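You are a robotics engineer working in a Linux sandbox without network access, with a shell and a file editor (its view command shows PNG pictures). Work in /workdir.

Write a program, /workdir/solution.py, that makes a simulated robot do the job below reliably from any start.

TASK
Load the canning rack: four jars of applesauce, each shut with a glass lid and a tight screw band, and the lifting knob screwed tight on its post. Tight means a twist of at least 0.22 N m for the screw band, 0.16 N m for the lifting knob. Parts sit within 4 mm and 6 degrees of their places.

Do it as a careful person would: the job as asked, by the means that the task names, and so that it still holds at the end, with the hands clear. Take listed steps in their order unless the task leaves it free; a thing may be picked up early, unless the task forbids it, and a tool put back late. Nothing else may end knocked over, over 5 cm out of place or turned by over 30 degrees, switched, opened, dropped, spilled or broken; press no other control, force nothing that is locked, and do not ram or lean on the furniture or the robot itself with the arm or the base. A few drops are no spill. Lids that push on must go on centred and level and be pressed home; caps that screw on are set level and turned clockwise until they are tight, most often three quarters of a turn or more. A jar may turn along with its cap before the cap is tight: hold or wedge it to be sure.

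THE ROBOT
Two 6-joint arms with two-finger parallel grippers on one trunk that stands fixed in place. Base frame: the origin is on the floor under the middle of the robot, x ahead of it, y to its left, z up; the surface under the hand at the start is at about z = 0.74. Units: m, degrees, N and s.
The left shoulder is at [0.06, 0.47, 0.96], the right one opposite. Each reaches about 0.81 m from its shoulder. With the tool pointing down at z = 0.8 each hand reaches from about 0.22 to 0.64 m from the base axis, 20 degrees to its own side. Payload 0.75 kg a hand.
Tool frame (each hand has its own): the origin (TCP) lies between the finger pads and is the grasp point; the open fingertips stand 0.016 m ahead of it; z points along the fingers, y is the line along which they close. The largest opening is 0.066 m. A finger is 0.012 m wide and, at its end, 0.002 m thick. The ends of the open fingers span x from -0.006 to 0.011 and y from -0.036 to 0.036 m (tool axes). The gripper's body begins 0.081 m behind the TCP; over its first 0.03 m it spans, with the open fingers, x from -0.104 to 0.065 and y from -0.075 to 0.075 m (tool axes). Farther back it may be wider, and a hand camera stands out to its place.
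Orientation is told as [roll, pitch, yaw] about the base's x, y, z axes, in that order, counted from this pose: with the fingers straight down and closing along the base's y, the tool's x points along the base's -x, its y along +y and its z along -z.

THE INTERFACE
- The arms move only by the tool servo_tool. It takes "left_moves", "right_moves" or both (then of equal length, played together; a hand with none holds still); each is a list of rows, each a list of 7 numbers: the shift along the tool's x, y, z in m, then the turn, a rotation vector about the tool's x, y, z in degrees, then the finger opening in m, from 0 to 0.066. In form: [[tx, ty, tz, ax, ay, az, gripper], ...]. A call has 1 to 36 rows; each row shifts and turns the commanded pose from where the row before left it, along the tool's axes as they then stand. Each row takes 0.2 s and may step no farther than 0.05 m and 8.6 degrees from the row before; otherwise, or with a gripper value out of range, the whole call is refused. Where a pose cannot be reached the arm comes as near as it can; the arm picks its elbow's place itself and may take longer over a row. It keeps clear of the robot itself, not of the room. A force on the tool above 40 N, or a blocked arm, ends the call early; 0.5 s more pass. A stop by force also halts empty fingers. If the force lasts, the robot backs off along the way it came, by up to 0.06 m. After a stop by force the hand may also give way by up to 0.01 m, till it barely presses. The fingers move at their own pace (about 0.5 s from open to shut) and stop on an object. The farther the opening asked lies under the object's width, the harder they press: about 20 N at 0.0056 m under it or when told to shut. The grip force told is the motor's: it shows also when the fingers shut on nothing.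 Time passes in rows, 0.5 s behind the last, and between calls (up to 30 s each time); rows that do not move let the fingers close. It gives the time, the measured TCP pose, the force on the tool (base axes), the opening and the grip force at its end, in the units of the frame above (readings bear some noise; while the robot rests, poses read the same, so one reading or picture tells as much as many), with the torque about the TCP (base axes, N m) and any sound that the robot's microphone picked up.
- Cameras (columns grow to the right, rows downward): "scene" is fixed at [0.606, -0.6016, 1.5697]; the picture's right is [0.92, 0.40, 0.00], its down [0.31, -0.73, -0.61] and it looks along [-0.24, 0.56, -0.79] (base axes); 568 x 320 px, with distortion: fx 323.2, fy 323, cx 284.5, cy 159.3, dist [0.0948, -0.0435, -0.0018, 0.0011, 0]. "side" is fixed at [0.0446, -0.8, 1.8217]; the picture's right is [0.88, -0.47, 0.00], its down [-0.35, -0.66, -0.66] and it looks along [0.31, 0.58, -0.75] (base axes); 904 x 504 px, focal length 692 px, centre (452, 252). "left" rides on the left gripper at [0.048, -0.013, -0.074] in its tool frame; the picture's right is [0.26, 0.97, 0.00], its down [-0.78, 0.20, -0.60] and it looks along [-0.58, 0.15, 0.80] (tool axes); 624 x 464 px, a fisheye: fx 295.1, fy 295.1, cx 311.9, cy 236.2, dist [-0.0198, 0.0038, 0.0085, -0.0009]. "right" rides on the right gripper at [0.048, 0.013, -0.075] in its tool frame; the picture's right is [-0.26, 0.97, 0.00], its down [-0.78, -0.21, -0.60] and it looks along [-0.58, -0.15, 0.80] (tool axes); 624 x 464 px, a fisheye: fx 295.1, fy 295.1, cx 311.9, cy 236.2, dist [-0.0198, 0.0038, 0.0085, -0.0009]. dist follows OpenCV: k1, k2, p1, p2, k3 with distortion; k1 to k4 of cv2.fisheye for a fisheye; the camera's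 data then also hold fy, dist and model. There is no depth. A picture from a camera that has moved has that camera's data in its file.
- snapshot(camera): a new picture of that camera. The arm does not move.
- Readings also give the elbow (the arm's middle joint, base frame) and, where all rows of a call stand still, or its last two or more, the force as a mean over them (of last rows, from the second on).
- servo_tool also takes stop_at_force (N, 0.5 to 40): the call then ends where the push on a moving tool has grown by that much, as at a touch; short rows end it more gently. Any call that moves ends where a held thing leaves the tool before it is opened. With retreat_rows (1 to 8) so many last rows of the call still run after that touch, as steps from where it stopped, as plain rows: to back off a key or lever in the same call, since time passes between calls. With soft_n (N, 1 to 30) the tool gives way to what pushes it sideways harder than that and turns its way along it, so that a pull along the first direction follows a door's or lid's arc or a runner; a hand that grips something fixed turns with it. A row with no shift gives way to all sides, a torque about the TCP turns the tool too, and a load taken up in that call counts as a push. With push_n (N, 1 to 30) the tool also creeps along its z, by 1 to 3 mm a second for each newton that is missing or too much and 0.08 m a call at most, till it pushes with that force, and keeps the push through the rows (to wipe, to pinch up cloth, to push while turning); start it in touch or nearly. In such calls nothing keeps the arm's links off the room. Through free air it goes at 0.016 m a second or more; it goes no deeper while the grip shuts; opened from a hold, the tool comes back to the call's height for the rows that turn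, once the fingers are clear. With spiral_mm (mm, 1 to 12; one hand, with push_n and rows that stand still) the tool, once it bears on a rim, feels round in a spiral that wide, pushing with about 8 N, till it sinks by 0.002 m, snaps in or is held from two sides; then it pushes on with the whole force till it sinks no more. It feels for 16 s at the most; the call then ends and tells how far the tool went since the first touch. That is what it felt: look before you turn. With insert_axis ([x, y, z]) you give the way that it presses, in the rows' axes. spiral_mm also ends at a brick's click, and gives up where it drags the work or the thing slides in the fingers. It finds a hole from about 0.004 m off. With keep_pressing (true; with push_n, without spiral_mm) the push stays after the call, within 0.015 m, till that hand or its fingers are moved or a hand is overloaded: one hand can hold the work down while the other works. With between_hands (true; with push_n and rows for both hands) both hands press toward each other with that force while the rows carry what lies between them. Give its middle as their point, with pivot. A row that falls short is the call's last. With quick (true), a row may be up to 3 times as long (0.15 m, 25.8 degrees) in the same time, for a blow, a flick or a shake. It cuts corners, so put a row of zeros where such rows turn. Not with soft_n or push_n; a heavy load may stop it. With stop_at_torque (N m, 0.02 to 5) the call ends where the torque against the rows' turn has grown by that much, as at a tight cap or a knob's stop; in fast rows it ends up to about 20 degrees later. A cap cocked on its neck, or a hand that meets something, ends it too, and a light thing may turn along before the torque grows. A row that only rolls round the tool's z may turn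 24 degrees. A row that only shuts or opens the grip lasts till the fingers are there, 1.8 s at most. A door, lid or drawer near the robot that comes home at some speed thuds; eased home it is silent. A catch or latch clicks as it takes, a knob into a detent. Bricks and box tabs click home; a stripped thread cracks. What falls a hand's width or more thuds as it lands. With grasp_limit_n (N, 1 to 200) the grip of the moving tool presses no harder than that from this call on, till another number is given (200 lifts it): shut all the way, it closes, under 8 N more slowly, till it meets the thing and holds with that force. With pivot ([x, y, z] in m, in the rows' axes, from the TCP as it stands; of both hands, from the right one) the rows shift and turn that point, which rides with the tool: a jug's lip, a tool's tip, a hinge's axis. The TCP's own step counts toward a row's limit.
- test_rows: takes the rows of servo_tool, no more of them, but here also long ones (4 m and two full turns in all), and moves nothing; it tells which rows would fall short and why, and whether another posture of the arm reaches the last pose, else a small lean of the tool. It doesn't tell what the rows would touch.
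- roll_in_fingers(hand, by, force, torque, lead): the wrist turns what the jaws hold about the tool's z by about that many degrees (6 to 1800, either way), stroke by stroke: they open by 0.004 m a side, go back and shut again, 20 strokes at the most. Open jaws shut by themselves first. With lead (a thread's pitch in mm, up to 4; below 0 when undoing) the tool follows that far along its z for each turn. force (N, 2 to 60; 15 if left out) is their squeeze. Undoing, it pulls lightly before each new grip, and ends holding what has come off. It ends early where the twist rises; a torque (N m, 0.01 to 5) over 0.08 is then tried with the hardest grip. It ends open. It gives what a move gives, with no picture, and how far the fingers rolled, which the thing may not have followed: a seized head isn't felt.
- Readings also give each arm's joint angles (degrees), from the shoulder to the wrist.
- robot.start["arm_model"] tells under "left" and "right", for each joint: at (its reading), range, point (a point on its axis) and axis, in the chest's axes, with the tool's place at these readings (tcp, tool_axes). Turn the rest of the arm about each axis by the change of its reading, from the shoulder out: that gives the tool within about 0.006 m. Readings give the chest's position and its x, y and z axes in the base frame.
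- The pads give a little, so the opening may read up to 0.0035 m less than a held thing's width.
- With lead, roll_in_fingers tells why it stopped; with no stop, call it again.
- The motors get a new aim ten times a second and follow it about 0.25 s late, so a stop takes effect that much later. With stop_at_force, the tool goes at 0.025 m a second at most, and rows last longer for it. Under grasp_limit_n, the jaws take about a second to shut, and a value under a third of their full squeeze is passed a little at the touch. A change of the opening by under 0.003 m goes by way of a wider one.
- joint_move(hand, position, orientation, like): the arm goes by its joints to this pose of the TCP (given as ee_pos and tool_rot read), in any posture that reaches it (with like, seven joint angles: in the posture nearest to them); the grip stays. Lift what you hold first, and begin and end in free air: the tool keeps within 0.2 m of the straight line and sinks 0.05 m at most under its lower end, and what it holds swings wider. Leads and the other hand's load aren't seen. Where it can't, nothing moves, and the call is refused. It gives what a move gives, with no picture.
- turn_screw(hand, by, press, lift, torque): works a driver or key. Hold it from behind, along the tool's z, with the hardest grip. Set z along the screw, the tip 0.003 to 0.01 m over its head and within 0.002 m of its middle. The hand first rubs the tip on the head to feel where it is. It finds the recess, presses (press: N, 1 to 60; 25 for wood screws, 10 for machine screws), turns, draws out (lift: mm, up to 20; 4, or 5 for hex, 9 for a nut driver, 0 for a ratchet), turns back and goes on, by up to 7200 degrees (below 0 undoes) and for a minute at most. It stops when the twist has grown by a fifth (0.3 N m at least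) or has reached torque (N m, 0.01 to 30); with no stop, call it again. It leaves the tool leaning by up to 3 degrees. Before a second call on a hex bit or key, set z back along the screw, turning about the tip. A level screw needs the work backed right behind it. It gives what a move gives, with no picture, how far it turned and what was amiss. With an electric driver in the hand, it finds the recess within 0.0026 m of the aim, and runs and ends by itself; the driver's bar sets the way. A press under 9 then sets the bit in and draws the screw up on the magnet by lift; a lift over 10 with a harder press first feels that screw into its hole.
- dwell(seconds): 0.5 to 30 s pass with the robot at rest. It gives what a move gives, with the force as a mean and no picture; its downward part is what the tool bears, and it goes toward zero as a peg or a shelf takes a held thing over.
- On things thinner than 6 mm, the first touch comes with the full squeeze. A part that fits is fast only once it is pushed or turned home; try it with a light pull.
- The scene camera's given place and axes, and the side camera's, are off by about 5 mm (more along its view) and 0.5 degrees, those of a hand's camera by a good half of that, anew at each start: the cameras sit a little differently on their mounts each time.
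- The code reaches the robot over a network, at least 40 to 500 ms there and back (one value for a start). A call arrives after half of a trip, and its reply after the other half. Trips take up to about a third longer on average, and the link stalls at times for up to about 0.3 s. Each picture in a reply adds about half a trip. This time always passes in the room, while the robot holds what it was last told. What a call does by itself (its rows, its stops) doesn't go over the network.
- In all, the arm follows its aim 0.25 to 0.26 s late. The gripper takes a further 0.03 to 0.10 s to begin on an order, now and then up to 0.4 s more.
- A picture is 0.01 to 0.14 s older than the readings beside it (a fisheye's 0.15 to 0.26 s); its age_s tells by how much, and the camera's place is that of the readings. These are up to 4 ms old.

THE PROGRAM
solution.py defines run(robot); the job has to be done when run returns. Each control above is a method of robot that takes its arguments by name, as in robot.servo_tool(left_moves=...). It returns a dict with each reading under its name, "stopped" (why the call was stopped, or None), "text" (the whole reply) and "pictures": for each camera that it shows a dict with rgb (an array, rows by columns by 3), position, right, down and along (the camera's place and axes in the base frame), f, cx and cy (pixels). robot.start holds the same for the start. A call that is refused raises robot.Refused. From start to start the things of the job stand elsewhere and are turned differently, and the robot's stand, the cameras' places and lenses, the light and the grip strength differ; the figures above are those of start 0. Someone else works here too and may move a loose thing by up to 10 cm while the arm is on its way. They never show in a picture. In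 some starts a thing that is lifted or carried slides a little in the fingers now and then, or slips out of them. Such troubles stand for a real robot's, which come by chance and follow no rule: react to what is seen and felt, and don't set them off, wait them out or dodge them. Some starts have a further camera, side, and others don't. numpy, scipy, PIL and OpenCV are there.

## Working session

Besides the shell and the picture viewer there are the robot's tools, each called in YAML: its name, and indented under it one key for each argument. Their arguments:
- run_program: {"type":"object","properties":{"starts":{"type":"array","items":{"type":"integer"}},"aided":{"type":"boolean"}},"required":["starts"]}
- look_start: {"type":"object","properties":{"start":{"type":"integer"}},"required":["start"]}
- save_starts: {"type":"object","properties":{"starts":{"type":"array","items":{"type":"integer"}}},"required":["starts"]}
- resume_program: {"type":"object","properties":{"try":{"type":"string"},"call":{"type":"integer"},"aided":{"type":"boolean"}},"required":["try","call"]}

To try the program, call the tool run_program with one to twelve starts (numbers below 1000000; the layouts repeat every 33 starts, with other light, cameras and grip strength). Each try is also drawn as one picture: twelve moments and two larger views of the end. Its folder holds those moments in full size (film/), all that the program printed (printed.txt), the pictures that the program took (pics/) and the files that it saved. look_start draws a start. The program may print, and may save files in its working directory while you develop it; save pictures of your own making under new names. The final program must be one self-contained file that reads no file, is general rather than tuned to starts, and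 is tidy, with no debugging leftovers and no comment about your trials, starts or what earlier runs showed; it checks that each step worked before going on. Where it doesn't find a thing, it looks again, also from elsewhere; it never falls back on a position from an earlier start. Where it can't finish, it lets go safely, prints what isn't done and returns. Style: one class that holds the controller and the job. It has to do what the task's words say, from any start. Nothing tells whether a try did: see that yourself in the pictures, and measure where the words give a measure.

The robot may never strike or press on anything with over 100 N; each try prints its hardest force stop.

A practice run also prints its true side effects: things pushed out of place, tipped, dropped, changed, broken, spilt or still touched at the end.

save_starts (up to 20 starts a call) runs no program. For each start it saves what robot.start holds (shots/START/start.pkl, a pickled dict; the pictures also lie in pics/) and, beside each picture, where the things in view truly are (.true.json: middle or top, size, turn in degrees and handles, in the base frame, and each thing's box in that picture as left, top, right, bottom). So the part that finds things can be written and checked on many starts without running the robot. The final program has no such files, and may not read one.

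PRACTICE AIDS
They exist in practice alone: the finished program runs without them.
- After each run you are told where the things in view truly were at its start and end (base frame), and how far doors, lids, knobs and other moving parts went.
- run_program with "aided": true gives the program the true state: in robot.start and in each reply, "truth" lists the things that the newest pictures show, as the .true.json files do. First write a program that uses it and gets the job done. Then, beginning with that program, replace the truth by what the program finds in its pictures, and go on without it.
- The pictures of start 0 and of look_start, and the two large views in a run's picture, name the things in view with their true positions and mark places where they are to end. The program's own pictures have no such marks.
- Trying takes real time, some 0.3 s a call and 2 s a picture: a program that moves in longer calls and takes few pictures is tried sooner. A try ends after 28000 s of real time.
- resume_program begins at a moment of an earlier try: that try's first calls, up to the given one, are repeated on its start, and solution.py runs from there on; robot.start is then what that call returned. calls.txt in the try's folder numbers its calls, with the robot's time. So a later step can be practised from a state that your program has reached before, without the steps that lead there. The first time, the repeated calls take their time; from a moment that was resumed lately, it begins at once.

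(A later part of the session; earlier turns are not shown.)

```bash
cd /workdir && cat src/b_vision.py
```

```text
def ring(radius, z, at=(0, 0), lobes=0.0, count=64):
    angle = np.arange(count) * 2 * np.pi / count
    radius = radius + lobes * np.cos(8 * angle)
    return np.stack([at[0] + radius * np.cos(angle), at[1] + radius * np.sin(angle), np.full(count, z)], -1)


def hull(shade, sign, *rings, rim=None):
    """The outline round some rings, inside which a shade of the picture is higher (1), lower (-1) or either (0).

    A ring at the bottom of a recess is bounded, on the camera's side, by the recess's rim.
    """
    return Record(points=np.vstack(rings), shade=shade, sign=sign, closed=True, rim=rim)


def lid_outlines(z):
    return [hull("red", -1, ring(GASKET_RADIUS, z + 0.0067)),
            hull("red", 0, ring(0.0241, z + 0.0046), ring(0.0231, z + 0.0132))]


def finger_outlines(opening):
    corners = np.array([[13.86, 10.8, -10], [9.58, -1.01, 13.16], [0.18, -1.28, 12.57], [-12.8, 2.21, -25]]) / 1000
    return [Record(points=(corners + Y * opening / 2) * [1, side, 1], shade="dark", sign=-side, closed=False,
                   rim=None) for side in (1, -1)]


# How a round feature looks from above: rings (shade, from, to, weight) that find it in a picture, circles
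# (shade, radius, least, most) whose shades confirm it, and the share of its outline that has to fit.
SAUCE = Record(score=0.5,
               rings=[("orange", 0, 0.017, 0.5), ("sauce", 0, 0.017, 0.5), ("sauce", 0.022, 0.028, -0.7)],
               circles=[("orange", 0.005, 0.3, 1), ("orange", 0.013, 0.5, 1), ("sauce", 0.012, 0.2, 1)])
GASKET = Record(score=0.7,
                rings=[("red", 0.0195, 0.0235, 1.5), ("red", 0, 0.016, -1.5), ("orange", 0, 0.022, -1)],
                circles=[("red", 0.008, -0.7, 0.15), ("red", 0.0165, -0.7, 0.2), ("orange", 0.0212, 0, 0.3),
                         ("dark", 0.01, 0, 0.6)])
BRASS = Record(score=0.75,
               rings=[("orange", 0.021, 0.026, 1), ("orange", 0, 0.012, -0.6), ("orange", 0.032, 0.037, -0.4)],
               circles=[("orange", 0.0235, 0.7, 1)])
BLACK = Record(score=0.76,
               rings=[("dark", 0, 0.014, 1), ("dark", 0.022, 0.028, -1)],
               circles=[("dark", 0.005, 0.4, 1), ("dark", 0.012, 0.4, 1), ("orange", 0.019, 0, 0.3)])

# The thickness of the board on which lids lie, the heights of a jar's rim and of its lid, and a gasket's inner radius.
BOARD, JAR_RIM, LID_SEAT, GASKET_RADIUS = 0.008, 0.068, 0.0625, 0.01894
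FILLING = ring(0.0236, 0.004), ring(0.025, 0.01), ring(0.025, 0.0496)
BAND = np.vstack([ring(0.02774, -0.0005), ring(0.02774, 0.0176), ring(0.0267, 0.021)])
BAND_HOLE = hull("orange", -1, ring(0.0198, 0.079))
SHUT_JAR = hull("orange", 1, *FILLING, BAND + Z * 0.06)

# The parts, with heights counted from each one's foot. A jar is "lidded" once it bears a lid, "banded" once it
# bears a band too and "shut" once that is tight. mark: the height of its round feature; shape: its outlines;
# hold: where the pads take it; depth: how far below that the fingertips may go; width: what the grip then reads.
PARTS = {
    "jar": Record(radius=0.028, height=0.068, mark=0.058, hold=0.040, depth=0.012, width=0.055, look=SAUCE,
                  shape=[hull("orange", 1, ring(0.0223, 0.0533), rim=ring(0.0223, 0.0627)),
                         hull("orange", 1, *FILLING, ring(0.0201, 0.058))]),
    "lidded": Record(radius=0.028, height=0.0755, mark=0.0692, hold=0.040, depth=0.012, width=0.055, look=GASKET,
                     shape=lid_outlines(LID_SEAT)),
    "banded": Record(radius=0.0285, height=0.0795, mark=0.0795, hold=0.040, depth=0.012, width=0.055, look=BRASS,
                     shape=[BAND_HOLE]),
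    "shut": Record(radius=0.0285, height=0.0795, mark=0.0795, hold=0.070, depth=0.011, width=0.055, look=BRASS,
                   shape=[BAND_HOLE, SHUT_JAR]),
    "lid": Record(radius=0.024, height=0.013, mark=0.0067, hold=0.010, depth=0.007, width=0.047, look=GASKET,
                  shape=lid_outlines(0)),
    "band": Record(radius=0.0285, height=0.021, mark=0.021, hold=0.012, depth=0.009, width=0.055, look=BRASS,
                   shape=[hull("orange", 1, BAND)]),
    "knob": Record(radius=0.018, height=0.034, mark=0.03, hold=0.028, depth=0.012, width=0.034, look=BLACK,
                   shape=[hull("dark", 1, ring(0.0106, 0.0023), *(ring(0.0166, z, lobes=0.0013) for z in (0.0225, 0.0337)))]),
}
JARS = ("jar", "lidded", "banded", "shut")
LOOSE = ("jar", "lid", "band", "knob")
# The share of its outline that fits when a part is found where it truly sits in the fingers.
HELD_SCORES = {"jar": 0.55, "lid": 0.72, "band": 0.8, "shut": 0.68, "knob": 0.68}

RACK_RADIUS, PLATE, WELL_RIM, POST_TOP = 0.104, 0.005, 0.023, 0.117
WELLS = about(Z, np.arange(4) * 90) @ [0.0467, 0.0467, 0]
HOLES = np.vstack([WELLS, *(about(Z, np.arange(4) * 90) @ [r, 0, 0] for r in (0.040, 0.075))])
RACK_SHAPE = [hull("grey", 1, ring(0.1035, 0, count=128), ring(0.1035, PLATE, count=128)),
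              *(hull("grey", -1, ring(0.005, PLATE / 2, at, count=16)) for at in HOLES)]

# The map of the table top.
CELL = 0.0025
CELLS = np.stack(np.meshgrid(np.arange(0.15, 0.9, CELL), np.arange(-0.6, 0.6, CELL), [TABLE], indexing="ij"), -1)[:, :, 0]


def colours(rgb):
    """Red and blue against green, and green itself, all as logarithms."""
    log = np.log(cv2.GaussianBlur(np.asarray(rgb, np.float32), (0, 0), 0.8) + 6)
    return log[..., 0] - log[..., 1], log[..., 2] - log[..., 1], log[..., 1]


def table_colour(rgbs):
    """The commonest greenish colour in these pictures."""
    red, blue, light = (np.ravel(layer) for layer in zip(*map(colours, rgbs)))
    green = (light > np.log(55)) & (light < np.log(245)) & (red + blue < -0.1) & (red < 0.15)
    counts, reds, blues = np.histogram2d(red[green], blue[green], bins=80, range=((-0.55, 0.25), (-0.55, 0.25)))
    i, j = np.unravel_index(cv2.GaussianBlur(counts, (0, 0), 2).argmax(), counts.shape)
    green &= np.hypot(red - reds[i] - 0.005, blue - blues[j] - 0.005) < 0.05
    return [np.median(layer[green]) for layer in (red, blue, light)]


def shades(rgb, table):
    """Maps of how each pixel differs from the table top."""
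    red, blue, light = (layer - level for layer, level in zip(colours(rgb), table))
    for _ in range(2):
        bare = (np.hypot(red + blue, 0.5 * (red - blue)) < 0.1) & (light > -1.0)
        if bare.sum() > 5000:
            red, blue, light = (layer - np.median(layer[bare]) for layer in (red, blue, light))
    return dict(orange=np.clip((red - blue - 0.15) / 0.55, 0, 1), red=np.clip(red / 0.25, -1, 1),
                sauce=np.clip(0.25 - (red + blue) / 0.35, 0, 1), grey=np.clip((red + blue) / 0.25, 0, 1),
                dark=np.clip((-light - 0.35) / 0.75, 0, 1), bare=bare.astype(np.float32),
                pale=(bare | ((light > -0.15) & (red + blue > 0) & (abs(red - blue) < 0.3))).astype(np.float32))


def project(view, points):
    """Pixels of points in a fisheye picture."""
    ray = (points - view.eye) @ view.axes
    aside = length(ray[..., :2]) + 1e-12
    angle = np.arctan2(aside, ray[..., 2])
    scale = angle * np.polyval([*view.dist[::-1], 1], angle**2) / aside
    return ray[..., :2] * scale[..., None] * view.focal + view.centre


def sample(image, pixels):
    return map_coordinates(image, [pixels[..., 1], pixels[..., 0]], order=1)


def hide(view, points):
    """Mark what lies inside the outline round these points as hidden."""
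    outline = cv2.convexHull(project(view, points).round().astype(np.int32))
    cv2.fillPoly(view.clear, [outline], 0)


def hide_fingers(view, opening):
    """Mark the fingers as hidden in a view that is given in the tool frame."""
    for finger in finger_outlines(opening):
        corners = project(view, finger.points)
        outer, inner = 9 * corners[0] - 8 * corners[1], 9 * corners[3] - 8 * corners[2]
        outline = [np.vstack([outer, corners, inner, [outer[0], inner[1]]]).round().astype(np.int32)]
        cv2.fillPoly(view.clear, outline, 0)
        cv2.polylines(view.clear, outline, True, 0, 9)


def envelope(thing, margin=0.0):
    part = PARTS[thing.kind]
    rings = [ring(part.radius + margin, z, count=16) for z in (0, part.height)]
    return placed(np.vstack(rings), thing.at, thing.axes)


def from_above(view, height, *images):
    """Images of a view, redrawn on the table's map as if all they show lay at this height."""
    coarse = project(view, CELLS[1::3, 1::3] + Z * height).astype(np.float32)
    pixels = cv2.resize(coarse, (0, 0), fx=3, fy=3)
    return [cv2.remap(image, pixels, None, cv2.INTER_LINEAR) for image in images]


def ring_mean(image, inner, outer):
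    size = int(outer / CELL)
    radius = np.hypot(*np.mgrid[-size:size + 1, -size:size + 1]) * CELL
    kernel = ((radius >= inner) & (radius <= outer)).astype(np.float32)
    return cv2.filter2D(image, -1, kernel / kernel.sum(), borderType=cv2.BORDER_CONSTANT)


def on_map(image, points):
    return sample(image.astype(np.float32), (points - CELLS[0, 0])[..., 1::-1] / CELL)


def find_edges(view, outline, at, axes, reach):
    """Points along an outline, with the normal, the offset and the strength of the nearest edge."""
    points = outline.points @ axes.T + at
    if outline.rim is not None:
        near = (outline.points * [1, 1, 0]) @ axes.T @ (view.eye - at) > 0
        points[near] = outline.rim[near] @ axes.T + at
    pixels = project(view, points)
    if outline.closed:
        order = cv2.convexHull(pixels.astype(np.float32), returnPoints=False)[:, 0]
        order = np.append(order, order[0])
        points, pixels = points[order], pixels[order]
    run = np.append(0, np.cumsum(length(np.diff(pixels, axis=0))))
    count = int(np.clip(run[-1] / 4, 10, 90))
    where = np.interp((np.arange(count) + 0.5) / count * run[-1], run, np.arange(len(run)))
    chord = np.diff(points, axis=0)[where.astype(int)]
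    points = points[where.astype(int)] + chord * (where % 1)[:, None]
    pixels = project(view, points)
    normal = unit(project(view, points + 1e-4 * unit(chord)) - pixels)[:, ::-1] * [1, -1]

    steps = np.arange(-reach - 1, reach + 1.1, 0.5)
    lines = pixels[:, None] + steps[:, None] * normal[:, None]
    profile = sample(view.shades[outline.shade], lines)
    drop = (profile[:, :-4] - profile[:, 4:]) * (sample(view.clear, lines[:, 2:-2]) > 0.99)
    drop = outline.sign * drop if outline.sign else abs(drop)
    steps = steps[2:-2]
    best = np.argmax(drop * np.exp(-0.5 * (steps / reach) ** 2), 1)
    top = drop[np.arange(count), best]
    peak = np.clip(drop - top[:, None] / 2, 0, None) * (abs(steps - steps[best, None]) <= 2.5) + 1e-9
    seen = sample(view.clear, pixels) > 0.99
    slope = np.stack([((project(view, points + 1e-5 * axis) - pixels) * normal).sum(1) for axis in (X, Y, Z)], 1)
    return points, slope * 1e5, peak @ steps / peak.sum(1), np.clip((top - 0.06) / 0.14, 0, 1) * seen, seen


def trace(views, shape, at, axes, shift, tilt, spin=1e-3, pivot=0.0, reaches=(6, 4, 3, 3)):
    """Fit a shape's pose to the edges in some views, from a guess that is off by about so much (m, degrees).

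    It turns about the point at the height pivot. The score is the share of the outline in view that fits.
    """
    spread = np.append(np.broadcast_to(shift, 3), np.radians([tilt, tilt, spin]))
    change, middle, posed, foot = np.zeros(6), at + pivot * axes[:, 2], axes, at
    for reach in reaches:
        edges = [find_edges(view, outline, foot, posed, reach) for view in views for outline in shape]
        points, slope, offset, strength, seen = map(np.concatenate, zip(*edges))
        slope = np.hstack([slope, np.cross(points - middle - change[:3], slope)])
        step = np.zeros(6)
        for tolerance in (1, 0.5, 0.3, 0.25):
            weight = strength / (1 + ((offset - slope @ step) / (tolerance * reach)) ** 2) ** 2 * 4 / reach**2
            step = np.linalg.solve(slope.T @ (slope * weight[:, None]) + np.diag(spread**-2),
                                   slope.T @ (weight * offset) - change / spread**2)
        change = change + step
        posed = turn(np.degrees(change[3:])) @ axes
        foot = middle + change[:3] - pivot * posed[:, 2]
    fitting = strength * (abs(offset - slope @ step) < 1 + 0.0005 * length(slope[:, :3]))
    return Record(at=foot, axes=posed, score=fitting.sum() / max(seen.sum(), 1), seen=seen.mean())


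def trace_part(view, kind, at, axes, shift, tilt, wide=()):
    part = PARTS[kind]
    spins, spin = ((0, 15, 30), 12) if kind == "knob" else ((0,), 1e-3)
    # A lid's outer outline is lost from afar, and a jar's from straight above.
    lost = part.look is GASKET and length(view.eye - at) > 0.25 or kind == "jar" and lean_of(view.eye - at) < 12
    shape = part.shape[:1] if lost else part.shape
    fits = [trace([view], shape, at, axes @ about(Z, angle), shift, tilt, spin, part.mark, (*wide, 8, 5, 3, 3))
            for angle in spins]
    return max(fits, key=lambda fit: fit.score)


def trace_held(view, held):
    """The pose of a part in the fingers, where it may have slid or swung since it was last seen."""
    def fitted(slide, swing):
        at, axes = about(Y, swing) @ (held.at - slide * held.axes[:, 2]), about(Y, swing) @ held.axes
        return trace_part(view, held.kind, at, axes, (0.003, 0.0007, 0.003), 4, (16, 10))

    fit = fitted(0, 0)
    if fit.score > HELD_SCORES[held.kind]:
        return fit
    slides = np.array([-0.15, 0, 0.18, 0.35]) * max(PARTS[held.kind].height, 0.03)
    other = max((fitted(*change) for change in product(slides, (0, 15, -15, 30, -30))), key=lambda fit: fit.score)
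    return other if other.score > fit.score + 0.08 else fit


def trace_lid(views, lid):
    """The pose of a lid, which may lie aslant on the edge of its board: that in which all views show a round gasket."""
    part = PARTS["lid"]
    gasket, mark = part.shape[0], lid.at + part.mark * lid.axes[:, 2]
    frames = turn([(x, y, 0) for x, y in product(range(-36, 37, 2), repeat=2)])
    guesses = [(mark - part.mark * axes[:, 2], axes) for axes in (np.eye(3), *turn(ring(25, 0, count=4)))]
    fits = [max((trace([view], [gasket], *guess, 0.01, 20, pivot=part.mark, reaches=(16, 10, 6, 4, 3, 3))
                 for guess in guesses), key=lambda fit: fit.score) for view in views]
    least = max(0.6, max(fit.score for fit in fits) - 0.2)
    ovality, marks = 0, []
    for view, fit in zip(views, fits):
        if fit.score > least and unit(view.eye - fit.at) @ fit.axes[:, 2] > 0.45:
            rays = (placed(gasket.points[::4], fit.at, fit.axes) - view.eye) @ frames
            cut = rays / -rays[..., 2:]
            middle = (np.linalg.pinv(cut) @ length(cut[..., :2])[..., None] ** 2)[..., 0] * [0.5, 0.5, 0] - Z
            radii = length(cut - middle[:, None])
            ovality = ovality + radii.var(1) / radii.mean(1) ** 2
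            marks.append(view.eye + (frames @ middle[..., None])[..., 0] * GASKET_RADIUS / radii.mean(1)[:, None])
    if len(marks) < 2:
        return None
    best = np.argmin(ovality + 0.04 * (length(np.array(marks) - mark) ** 2).sum(0))
    axes = frames[best] if lean_of(frames[best, :, 2]) > 5 else np.eye(3)
    at = np.mean(marks, 0)[best] - part.mark * axes[:, 2]
    # It rests either on the table or on the board.
    resting = TABLE + GASKET_RADIUS * length(axes[:2, 2])
    bare = np.concatenate([shade_round(view, "bare", ring(0.03, TABLE, at)) for view in views]).mean()
    at[2] = resting + BOARD * (at[2] - resting + BOARD * (0.5 - bare) > BOARD / 2)
    return Record(at=at, axes=axes)


def shade_round(view, shade, points):
    """The shade at those of these points that nothing in the hand hides."""
    pixels = project(view, points)
    return sample(view.shades[shade], pixels[sample(view.clear, pixels) > 0.99])


def looks_like(view, kind, fit):
    """Whether a fit is good and shows the part's own shades, and for a jar the sauce behind its near wall."""
    part = PARTS[kind]
    checks = [(shade, ring(radius, part.mark) @ fit.axes.T, *limits) for shade, radius, *limits in part.look.circles]
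    if kind in JARS and lean_of(view.eye - fit.at - Z * part.mark) > 25:
        wall = 0.025 * unit((view.eye - fit.at) * [1, 1, 0])
        checks.append(("orange", wall + np.outer(np.linspace(0.025, 0.04, 6), Z), 0.15, 1))
    for shade, points, least, most in checks:
        values = shade_round(view, shade, fit.at + points)
        if ((values >= least) & (values <= most)).sum() < 0.75 * len(values):
            return False
    return fit.score > part.look.score and fit.seen > 0.7


def detect(view, slack=0.0, kinds=("jar", "lidded", "banded", "lid", "band", "knob")):
    """The parts that stand on the table, on the lid board or in the rack; slack allows for a poor calibration."""
    found = []
    for kind in kinds:
        part = PARTS[kind]
        names = {name for name, *_ in part.look.rings}
        clear, *layers = from_above(view, part.mark + 0.003, view.clear, *(view.shades[name] for name in names))
        layers = dict(zip(names, layers))
        match = sum(weight * ring_mean(layers[name], inner, outer) for name, inner, outer, weight in part.look.rings)
        match *= (unit(view.eye - CELLS - Z * part.mark)[..., 2] > 0.5) & (ring_mean(clear, 0, 0.022) > 0.7)
        raised = 0.009 if kind in ("lid", "banded") else 0.0
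        tilt = 15 if part.look is GASKET else 1 + 100 * slack
        for cell in CELLS[(match == cv2.dilate(match, np.ones((15, 15)))) & (match > 0.4)]:
            fit = trace_part(view, kind, cell + Z * raised / 2, np.eye(3), (0.01, 0.01, 0.001 + slack + raised / 3), tilt / 3)
            mark = fit.at + fit.axes[:, 2] * part.mark
            ray, height = mark - view.eye, mark[2] - part.mark - TABLE
            excess = height - np.clip(height, 0, raised)
            if fit.score < 0.2 or abs(excess) > 0.004 + 0.03 * length(ray) + slack:
                continue
            shift = 0.005, 0.005, 0.0005 + slack + raised / 9
            fit = trace_part(view, kind, fit.at - ray * excess / ray[2], fit.axes, shift, tilt)
            around = shade_round(view, "bare", ring(0.052, TABLE, fit.at))
            if looks_like(view, kind, fit) and (kind == "banded" or around.sum() > 0.2 * len(around)):
                mark = fit.at + fit.axes[:, 2] * part.mark
                axes = leaning(fit.axes[:, 2]) if kind == "lid" else np.eye(3)
                found.append(Record(kind=kind, at=mark - axes[:, 2] * part.mark, axes=axes, range=length(ray),
                                    view=view, sightings=1, gauged=False))
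    return found


def discs(circles):
    """A map of the cells within any of these circles (x, y, radius)."""
    inside = np.zeros(CELLS.shape[:2], np.uint8)
    for x, y, radius, *_ in circles:
        row, column, size = np.round(16 * np.append((x, y) - CELLS[0, 0, :2], radius) / CELL).astype(int).tolist()
        cv2.circle(inside, (column, row), size, 1, -1, shift=4)
    return inside > 0


def table_outline(ground):
    """A map of the cells within the outline of the largest patch of bare table."""
    _, labels, sizes, _ = cv2.connectedComponentsWithStats(cv2.morphologyEx(np.uint8(ground), cv2.MORPH_OPEN, np.ones((5, 5))))
    corners = cv2.convexHull(cv2.findNonZero(np.uint8(labels == 1 + sizes[1:, cv2.CC_STAT_AREA].argmax())))
    return cv2.fillConvexPoly(np.zeros(ground.shape, np.uint8), corners, 1) > 0


def find_obstacles(views, ground, explained):
    """Upright cylinders (x, y, radius, top) that hold the things on the table which are no part of the job."""
    wide = ring_mean(np.float32(ground), 0, 0.012) > 0.9
    unexplained = np.maximum.accumulate(wide) & ~explained
    table = cv2.morphologyEx(np.uint8(wide), cv2.MORPH_CLOSE, np.ones((35, 35)))
    tops = np.zeros(ground.shape, np.float32)
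    floors = [cv2.erode(view.shades["pale"], np.ones((4, 4))) * view.clear for view in views]
    # A place is solid if no picture shows the table through it, though several ought to.
    for height in np.arange(0.025, 0.15, 0.015):
        looks = through = 0
        for view, floor in zip(views, floors):
            clear, pale = from_above(view, height, view.clear, floor)
            behind = view.eye + (CELLS - view.eye) / (1 - height / (view.eye[2] - TABLE))
            looks, through = looks + clear * on_map(table, behind), through + pale
        solid = ring_mean(np.float32((looks > 1.5) & (through < 0.5)), 0, 0.006) > 0.95
        tops[solid & unexplained] = height + 0.01
    # A broad patch is taken for a sheet that leans back from its front edge.
    covered = np.uint8(unexplained & (ring_mean(np.float32(ground), 0, 0.012) < 0.6))
    sheets = cv2.morphologyEx(covered, cv2.MORPH_OPEN, np.ones((37, 37)))
    slopes = np.minimum(sheets * np.cumsum(sheets, 0) * 1.5 * CELL + sheets * 0.015, 0.22)
    solids = []
    for heights, step, radius in ((tops * (sheets == 0), 3, 0.012), (slopes, 8, 0.018)):
        cells, heights = CELLS[::step, ::step], heights[::step, ::step]
        solids += [(x, y, radius, z + top) for (x, y, z), top in zip(cells[heights > 0], heights[heights > 0])]
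    return solids


def find_rack(views):
    """The rack's pose: the round patch that hides the table, turned so that its holes fit."""
    layers = np.array([from_above(view, PLATE / 2, view.clear, view.shades["bare"] * view.clear) for view in views])
    looks, bare = layers.sum(0)
    bare = (bare + 0.0005) / (looks + 0.001)
    match = ring_mean(bare, 0.108, 0.122) - 1.5 * ring_mean(bare, 0.05, 0.1)
    middle = CELLS.reshape(-1, 3)[match.argmax()]
    shifts = np.stack(np.meshgrid(*[np.arange(-4, 5) * CELL] * 2, [0]), -1).reshape(-1, 3)
    yaws = np.arange(-45, 45, 2)
    holes = HOLES @ about(Z, yaws).swapaxes(1, 2) + middle + shifts[:, None, None]
    match = on_map(ring_mean(bare, 0, 0.004) - ring_mean(bare, 0.007, 0.011), holes).sum(2)
    shift, yaw = np.unravel_index(match.argmax(), match.shape)
    return trace(views, RACK_SHAPE, middle + shifts[shift], about(Z, yaws[yaw]), (0.005, 0.005, 0.001), 0.1, 4)


def calibrate(sightings):
    """Both arms' errors: those with which the sightings of each part agree best."""
    places, records = [], []
    for found in sorted(sightings, key=lambda found: found.range):
        view, mark = found.view, found.at + found.axes[:, 2] * PARTS[found.kind].mark
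        same = [i for i, (kind, at) in enumerate(places) if kind == found.kind and length((at - mark)[:2]) < 0.04]
        if not same:
            places.append((found.kind, np.append(mark[:2], TABLE + PARTS[found.kind].mark)))
        position, axes = view.tool
        records.append((view.hand, view.q, (view.eye - position) @ axes, (mark - position) @ axes,
                        same[0] if same else len(places) - 1))
    hands, qs, eyes, features, numbers = map(np.array, zip(*records))
    kinds, places = map(np.array, zip(*places))
    size = len(ERROR_MEAN)

    def split(values):
        errors = {hand: ERROR_MEAN + ERROR_MODES @ values[i * size:(i + 1) * size] for i, hand in enumerate(SIDE)}
        return errors, values[2 * size:].reshape(-1, 3)

    def residuals(values):
        errors, shifts = split(values)
        result = [values[:2 * size], shifts[:, 2] / np.where(kinds == "lid", 5, 0.4)]
        for hand, error in errors.items():
            own = hands == hand
            position, axes = true_pose(hand, qs[own], error)
            expected = (places + shifts / 1000)[numbers[own]] - position
            miss = np.einsum("ni,nij->nj", expected, axes @ turn([*error[9:], 0])) - features[own]
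            ray = features[own] - eyes[own]
            along = unit(ray) * (miss * unit(ray)).sum(1)[:, None]
            miss = (miss - 0.85 * along) / (0.0002 + 0.002 * length(ray))[:, None]
            result.append(miss / (1 + (length(miss)[:, None] / outlier) ** 2) ** 0.35)
        return np.concatenate([np.ravel(part) for part in result])

    values = np.zeros(2 * size + places.size)
    for outlier in (20, 2):
        values = least_squares(residuals, values, max_nfev=15).x
    return split(values)[0]
```

```bash
cd /workdir && sed -n 1,400p src/c_job.py
```

```text
# Poses are given for the left hand and mirrored for the right one. A viewpoint is x, y, z, tilt and turn outward.
PARK, FLIP = np.array([0.27, 0.42, 1.0]), np.array([0.594, 0.337, 1.0])
VIEWPOINTS = [(0.46, 0.30, 1.0, -25, -75), (0.54, 0.26, 0.94, -25, -75), (0.54, 0.30, 1.0, 20, -25),
              (0.58, 0.26, 1.0, 20, 25), (0.50, 0.26, 1.0, -25, 75), (0.46, 0.26, 0.94, -25, 0),
              (0.30, 0.18, 1.0, -25, -25), (0.34, 0.06, 1.0, 0, 25)]
# Where a thing lies in the tool frame when the camera looks at it: ahead of the fingers, or beside what they hold.
AHEAD, BESIDE = np.array([0.022, 0, 0.07]), np.array([0.041, 0, 0.082])
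# Leans of the hand with which it looks again where glare hides a thing.
GLANCES = np.array([(0, 0, 0), (0, 18, 0), (20, 0, 0), (-20, 0, 0)])
# Leans of the hand from which it measures a lid's slant.
GAUGE_LEANS = np.array([(25, 0, 0), (-25, 0, 0), (0, 0, 0)])
# The stances in which a hand may hold a thing: turns from the arm's bearing, and tilts.
YAWS, TILTS = np.meshgrid(np.arange(-120, 121, 10), np.arange(0, 61, 5))
UPRIGHT_REACH = 0.56
# How far the hand's outline has to stay from other things in an ordinary stance, and in a bold one.
LEAST_GAP = {False: 0.001, True: -0.008}
WRIST_RANGE = 160
# The left hand holds a hanging jar this far above its foot, and waits for it this far back.
SIDE_HOLD, STANDOFF = 0.028, 0.09
# The right hand turns a band with its grasp point this far above the jar's foot, clear of the glass.
BAND_HOLD = 0.079
MAX_FAILURES = 20
# Twists (N m) read at the wrist, friction included: enough where the fingers can give no more, and plenty.
TWISTS = {"shut": (0.28, 0.38), "knob": (0.22, 0.30)}
# Where a part is tried in turn when it does not sink into its place.
SEARCH = np.array([(0, 0, 0), (0, 0, 0), (-2, 0, 0), (0, -2, 0), (2, 0, 0), (0, 2, 0)]) / 1000


def grip_pose(kind, at, axes, yaw, tilt):
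    """The tool pose that holds a part in this stance."""
    part = PARTS[kind]
    tool = axes @ pointing(yaw, tilt)
    sin, cos = np.sin(np.radians(tilt)), np.cos(np.radians(tilt))
    lead = 0.007 * sin if kind in ("shut", "knob") else 0.004 + 0.003 * sin
    point = np.stack([lead, 0 * lead, 0.016 - (part.depth - (0.011 - lead) * sin) / cos], -1)
    return at + part.hold * axes[:, 2] - (tool @ point[..., None])[..., 0], tool


def level_pose(hand):
    """The pose in which a hand, pointing level, lets its wrist bend the other way."""
    position = FLIP * [1, SIDE[hand], 1]
    return position, pointing(bearing(hand, position), 90)


def aloft(position, axes):
    """The pose high above a level hand, and a little behind it."""
    return np.append(position[:2], FLIP[2]) - 0.03 * axes[:, 2], axes


def jaws_for(kind):
    return min(OPEN, PARTS[kind].width + 0.018)


def top_of(thing):
    return thing.at + Z * PARTS[thing.kind].height


def is_sure(thing):
    """Whether a thing has been seen more than once, or from close by."""
    return thing.sightings > 1 or thing.range < 0.22


def seat(base, offset, sink, slack, cost=0.0):
    """A place for a part's foot, which goes with its base. The part sinks into it, but for some slack."""
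    return Record(base=base, offset=offset, sink=sink, slack=slack, cost=cost)


def on_table(at, cost=0.0):
    return seat(Record(kind="table", at=at, axes=np.eye(3)), np.zeros(3), 0.005, 0.007, cost)


def place_of(goal):
    return goal.base.at + goal.base.axes @ goal.offset


def distance_to_line(points, start, end):
    share = np.clip((points - start) @ (end - start) / ((end - start) @ (end - start) + 1e-12), 0, 1)
    return length((points - start - share[..., None] * (end - start))[..., :2])


class CanningJob:
    """The controller and the job. A step that cannot go on raises RuntimeError."""

    def __init__(self, robot):
        self.robot, self.reading = robot, robot.start
        self.arms = {hand: Record(error=ERROR_MEAN, opening=OPEN, held=None, parked=False) for hand in SIDE}
        for hand, arm in self.arms.items():
            picture = robot.start["pictures"][hand]
            position, axes = forward(hand, self.joints(hand))
            arm.camera = Record(eye=(picture["position"] - position) @ axes, dist=np.array(picture["dist"]),
                                axes=axes.T @ np.transpose([picture[name] for name in ("right", "down", "along")]),
                                focal=np.array([picture["f"], picture["fy"]]),
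                                centre=np.array([picture["cx"], picture["cy"]]))
            self.resync(hand)
        self.things, self.obstacles, self.rack, self.hoist = [], [], None, None
        # The cells that have been seen bare, and those that may belong to the table at all.
        self.ground, self.extent = np.zeros(CELLS.shape[:2], bool), np.ones(CELLS.shape[:2], bool)
        self.calibrated = self.mapped = self.knob_on = self.knob_tight = False
        # Plans are varied by chance, the more the more steps have lately failed.
        self.chance, self.unease = np.random.default_rng(0), 0.0

    # Moving an arm

    def joints(self, hand):
        axes = Rotation.from_euler("xyz", self.reading[hand + "_tool_rot"], degrees=True).as_matrix() @ DOWN
        bend = 1 if self.reading[hand + "_joint angles"][5] > 0 else -1
        return inverse(hand, np.array(self.reading[hand + "_ee_pos"]), axes, bend)

    def pose(self, hand):
        return true_pose(hand, self.joints(hand), self.arms[hand].error)

    def upright(self, hand):
        """The tool's axes, set to point straight down."""
        axes = self.pose(hand)[1]
        return leaning(-axes[:, 2]).T @ axes

    def posture(self, hand, position, axes, bend=None):
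        """The joint readings at which the tool truly has this pose."""
        error = self.arms[hand].error
        q = inverse(hand, position - error[6:9] / 1000, axes, bend or np.sign(self.joints(hand)[4]))
        return q - joint_error(q, error)

    def resync(self, hand, q=None):
        """Take the command to lie in the middle of the friction band round a posture."""
        arm = self.arms[hand]
        arm.bias, arm.play = np.zeros(6), np.zeros(6)
        arm.command = self.command_for(hand, self.joints(hand) if q is None else q, 0)

    def command_for(self, hand, q, play):
        middle, half = friction_band(q)
        position, axes = forward(hand, q - middle + play * half)
        bias = self.arms[hand].bias
        return position - bias[:3], turn(-bias[3:]) @ axes

    def rows_to(self, hand, position, axes):
        arm = self.arms[hand]
        (start, posed), arm.command = arm.command, (position, axes)
        twist = turn_of(posed.T @ axes)
        count = int(max(length(position - start) / 0.049, length(twist) / 8.5)) + 1
        return [[*(position - start) / count @ posed @ turn(twist * i / count), *twist / count, arm.opening]
                for i in range(count)]

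    def send(self, hand, rows, **limits):
        """Play rows; tells whether a rising twist has ended them."""
        for first in range(0, len(rows), 36):
            moves = {hand + "_moves": np.array(rows[first:first + 36], float).tolist()}
            self.reading = self.robot.servo_tool(**moves, **limits)
            stopped = self.reading["stopped"] or "out of reach" in self.reading["text"] and "a pose is out of reach"
            if stopped:
                self.resync(hand)
                if "torque" in stopped and "stop_at_torque" in limits:
                    return True
                raise RuntimeError(stopped)
        return False

    def follow(self, hand, postures, learn=0.0):
        """Lead the joints through their friction along some postures, and learn a share of the final miss."""
        arm, last, rows = self.arms[hand], self.joints(hand), []
        arm.parked = False
        for q in paced([last, *postures]):
            arm.play = np.clip(arm.play + (q - last) / 0.06, -1, 1)
            if not rows:
                rows += self.rows_to(hand, *self.command_for(hand, last, arm.play))
            rows, last = rows + self.rows_to(hand, *self.command_for(hand, q, arm.play)), q
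        rows += [[0] * 6 + [arm.opening]] * 2 + self.rows_to(hand, *self.command_for(hand, last, 0))
        self.send(hand, rows)
        (position, axes), (goal, posed) = forward(hand, self.joints(hand)), forward(hand, last)
        limit = np.repeat([0.02, 3.5], 3)
        arm.bias = np.clip(arm.bias + learn * np.append(position - goal, turn_of(axes @ posed.T)), -limit, limit)

    def move(self, hand, position, axes, step=0.02):
        """Go in a straight line, and ease into its end."""
        start, posed = self.pose(hand)
        twist = turn_of(posed.T @ axes)
        count = int(max(length(position - start) / step, length(twist) / 6)) + 1
        shares = np.append(np.arange(1, count), [count - 0.4, count - 0.12, count])[:, None] / count
        self.follow(hand, self.posture(hand, start + shares * (position - start), posed @ turn(shares * twist)))

    def settle(self, hand, position, axes, tolerance, back=0.012 * Z):
        """Come to a pose from the same side, again and again, until the hand rests close enough to it."""
        q = self.posture(hand, position, axes)
        away = self.posture(hand, position + back, axes) - q
        away = np.where(away < -0.05, -1, 1) * np.maximum(abs(away), [0.5, 0.8, 0.8, 1, 1, 1])
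        for learn in (0.9, 0.7, 0.6, 0.5, 0.5, 0.5):
            self.follow(hand, q + np.outer([1, 1, 0.7, 0.4, 0.15, 0], away), learn)
            miss = self.pose(hand)[0] - position
            if length(np.cross(miss, unit(back))) < tolerance and length(miss) < 0.003:
                return

    def push(self, hand):
        """The force with which a hand bears down."""
        return self.reading[hand + "_contact_force"][2]

    def lower(self, hand, position, axes):
        """Go down to a pose, with a light push if the hand sticks; tells how far above it the hand rests."""
        self.move(hand, position, axes, 0.003)
        short = self.pose(hand)[0][2] - position[2]
        if short > 0.0015 and self.push(hand) < 8:
            self.move(hand, position - Z * min(short, 0.004), axes, 0.003)
        return self.pose(hand)[0][2] - position[2]

    def reach_down(self, hand, position, axes):
        """Go down to a pose in free air, anew if the hand rests too high or too low; tells how far above it is."""
        aim = position
        for tries in range(4):
            if tries:
                self.move(hand, position + Z * 0.01, axes)
            self.move(hand, aim, axes, 0.003)
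            miss = self.pose(hand)[0][2] - position[2]
            if abs(miss) < 0.0025 or miss > 0 and self.push(hand) > 10:
                break
            aim = aim - Z * np.clip(0.6 * miss, -0.003, 0.003)
        return miss

    def roll(self, hand, angle, step=24, **limits):
        """Turn the wrist, clockwise from above; tells whether a rising twist has stopped it."""
        arm, count = self.arms[hand], int(abs(angle) / step) + 1
        arm.command = arm.command[0], arm.command[1] @ about(Z, angle)
        return self.send(hand, [[0, 0, 0, 0, 0, angle / count, arm.opening]] * count, **limits)

    def set_jaws(self, hand, opening, force=200):
        self.arms[hand].opening = opening
        self.send(hand, [[0] * 6 + [opening]] * 2, grasp_limit_n=force)

    def width(self, hand):
        return self.reading[hand + "_grip_width"]

    def holds(self, hand, kind, slack=0.003):
        return self.arms[hand].opening == 0 and abs(self.width(hand) - PARTS[kind].width) < slack

    def grip(self, hand, kind, slack=0.003):
        self.set_jaws(hand, 0, 20 if kind == "lid" else 200)
        if not self.holds(hand, kind, slack):
            raise RuntimeError(f"the {hand} hand has missed the {kind}")

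    def swing(self, hand, position, axes, bend):
        """Go by the joints, in free air; only so can the wrist bend the other way."""
        q = self.posture(hand, position, axes, bend)
        position, axes = forward(hand, q - friction_band(q)[0])
        self.reading = self.robot.joint_move(
            hand=hand, position=position.tolist(), like=[-SIDE[hand] * q[0], q[1], 0, q[2], 0, q[4], 0],
            orientation=Rotation.from_matrix(axes @ DOWN).as_euler("xyz", degrees=True).tolist())
        self.arms[hand].parked = False
        self.resync(hand, None if self.reading["stopped"] else q)
        if self.reading["stopped"]:
            raise RuntimeError(self.reading["stopped"])

    # Keeping clear

    def gap(self, points, without=()):
        """How far each set of points stays from the platform and from the things on the table."""
        solids = [(*thing.at[:2], PARTS[thing.kind].radius, envelope(thing)[:, 2].max())
                  for thing in self.things if not any(thing is other for other in without)]
        if self.rack and not any(self.rack is other for other in without):
            solids += [(*self.rack.at[:2], RACK_RADIUS, TABLE + WELL_RIM), (*self.rack.at[:2], 0.012, TABLE + POST_TOP)]
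        solids = np.reshape(solids + self.obstacles, (-1, 4))
        low, high = points.reshape(-1, 3).min(0), points.reshape(-1, 3).max(0)
        away = length(np.clip(solids[:, :2], low[:2], high[:2]) - solids[:, :2]) - solids[:, 2]
        gaps = np.minimum(np.maximum(points[..., 0] - PLATFORM[0], points[..., 2] - PLATFORM[1]).min(-1), 0.05)
        for x, y, radius, top in solids[np.maximum(away, low[2] - solids[:, 3]) < 0.05]:
            beside = np.sqrt((points[..., 0] - x) ** 2 + (points[..., 1] - y) ** 2) - radius
            gaps = np.minimum(gaps, np.maximum(beside, points[..., 2] - top).min(-1))
        return gaps

    def is_clear(self, hand, position, axes):
        """Whether the hand and its load are well clear of everything in all these poses."""
        arm = self.arms[hand]
        points = hand_points(arm.opening or self.width(hand))
        points = placed(np.vstack([points, envelope(arm.held)]) if arm.held else points, position, axes)
        return points[..., 2].min() > TABLE + 0.022 and self.gap(points).min() > (0.013 if arm.held else 0.018)

    def route(self, hand, position, axes):
        """Postures that go up, across and down, as low as is clear; a jar rather goes round things than over."""
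        arm, ends = self.arms[hand], (self.pose(hand), (position, axes))

        def raised(end, height):
            point = np.append(end[0][:2], max(height, end[0][2]))
            return self.posture(hand, point, within_reach(hand, point, end[1]))

        low = min(end[0][2] for end in ends)
        if not arm.held and length((position - ends[0][0])[:2]) > 0.1:
            low = max(low, TABLE + POST_TOP + 0.035)
        aside = unit(np.cross(Z, position - ends[0][0]))
        bulges = (0, 0.04, -0.04, 0.08, -0.08) if arm.held and arm.held.kind in JARS else (0,)
        for level, bulge in product(np.arange(low, max(low + 0.01, 1.05), 0.012), bulges):
            first, last = (raised(end, level) for end in ends)
            middle, posed = true_pose(hand, (first + last) / 2, arm.error)
            via = middle + bulge * aside
            if bulge and on_map(ring_mean(np.float32(self.ground), 0, 0.05), via[None]) < 0.6:
                continue
            sweep = length(position - ends[0][0]) / (0.028 if arm.held else 0.04), abs(last - first).max() / 7
            share = np.linspace(0, 1, int(max(sweep) + 30 * abs(bulge)) + 3)[:, None]
            curve = self.posture(hand, via, within_reach(hand, via, posed)) - (first + last) / 2
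            across = first + share * (last - first) + 4 * share * (1 - share) * curve
            if self.is_clear(hand, *true_pose(hand, across, arm.error)):
                break
        up, down = ([raised(end, height) for height in np.arange(end[0][2], level, 0.02)] for end in ends)
        return [*up[1:], *across, *down[::-1]]

    def travel(self, hand, position, axes):
        self.follow(hand, self.route(hand, position, axes))

    def park(self, hand):
        if not self.arms[hand].parked:
            position = PARK * [1, SIDE[hand], 1]
            axes = pointing(bearing(hand, position))
            if self.joints(hand)[4] > 0:
                self.travel(hand, position, axes)
            else:
                self.travel(hand, *aloft(*self.pose(hand)))
                self.travel(hand, *level_pose(hand))
            self.swing(hand, position, axes, 1)
            self.arms[hand].parked = True

    def use(self, hand):
        """Make room for one hand by parking the other."""
        self.park("left" if hand == "right" else "right")

    # Seeing

    def snapshot(self, hand):
        rgb = self.robot.snapshot(camera=hand)["pictures"][hand]["rgb"]
        return Record(hand=hand, rgb=rgb, q=self.joints(hand), opening=self.width(hand))

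    def close_view(self, shot):
        """A picture as a view in the tool frame."""
        arm = self.arms[shot.hand]
        view = Record(**vars(shot), **vars(arm.camera), shades=shades(shot.rgb, arm.table))
        rows, columns = np.indices(shot.rgb.shape[:2])
        view.clear = np.float32(np.hypot(columns - view.centre[0], rows - view.centre[1]) < 1.03 * view.focal[0])
        view.clear[:3] = view.clear[-3:] = view.clear[:, :3] = view.clear[:, -3:] = 0
        return view

    def view_of(self, shot):
        """A picture as a view in the base frame, less the fingers and what they hold, which is measured anew."""
        arm, view = self.arms[shot.hand], self.close_view(shot)
        hide_fingers(view, shot.opening)
        if arm.held:
            fit = trace_held(view, arm.held)
            arm.held.seen = fit.score > 0.5
            if arm.held.seen:
                arm.held.at, arm.held.axes = fit.at, fit.axes
            hide(view, envelope(arm.held, 0.002))
        position, axes = true_pose(shot.hand, shot.q, arm.error)
        axes = axes @ turn([*arm.error[9:], 0])
        view.tool, view.eye, view.axes = (position, axes), position + axes @ view.eye, axes @ view.axes
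        return view

    def less_jars(self, view):
        """A view in which the jars and the knob count as hidden too."""
        view = Record(**{**vars(view), "clear": view.clear.copy()})
        for thing in self.known(*JARS, "knob"):
            if (envelope(thing) - view.eye).dot(view.axes[:, 2]).min() > 0:
                hide(view, envelope(thing, 0.002))
        return view

    def note(self, view):
        """Bring the table's map and the list of things up to date."""
        bare = cv2.erode(view.shades["bare"], np.ones((3, 3))) * view.clear
        self.ground |= (from_above(view, 0, bare)[0] > 0.9) & self.extent
        for thing in self.things:
            part = PARTS[thing.kind]
            shown = shade_round(view, "bare", placed(ring(0.83 * part.radius, part.mark), thing.at, thing.axes))
            if shown.sum() > 60 and length(thing.at - view.eye) < 0.4:
                self.lose(thing)
        if self.misses_rack(view):
            self.mapped = False
        for found in detect(view):
            same = [thing for thing in self.things if length((thing.at - found.at)[:2]) < 0.025
                    and (thing.kind == found.kind or {thing.kind, found.kind} <= set(JARS))]
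            if same:
                self.update(same[0], found, view)
            elif self.is_new(found, view):
                self.things.append(found)

    def misses_rack(self, view):
        """Whether a view shows the bare table where the rack should be."""
        bare = shade_round(self.less_jars(view), "bare", ring(0.092, PLATE) + self.rack.at)
        return length(self.rack.at - view.eye) < 0.5 and bare.sum() > 13

    def update(self, thing, found, view):
        """Take in another sighting of a thing. What a jar bears is only believed from close above."""
        moved = length((thing.at - found.at)[:2]) > 0.01
        if (thing.kind, found.kind) == ("shut", "banded"):
            ray = top_of(found) - view.eye
            found.kind, found.at = "shut", found.at + ray * (TABLE + PLATE * self.in_rack(found) - found.at[2]) / ray[2]
        if found.kind != thing.kind and (found.range > 0.3 or lean_of(view.eye - top_of(found)) > 35):
            return
        if thing.gauged and not moved:
            found.at = trace_part(view, "lid", thing.at, thing.axes, (0.003, 0.003, 0.0002), 0.2).at
            found.axes, found.gauged = thing.axes, True
        found.sightings += thing.sightings
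        if found.range < max(0.22, thing.range) or moved:
            vars(thing).update(vars(found))
        thing.sightings, thing.view = found.sightings, view

    def forget(self, thing):
        self.things = [other for other in self.things if other is not thing]
```

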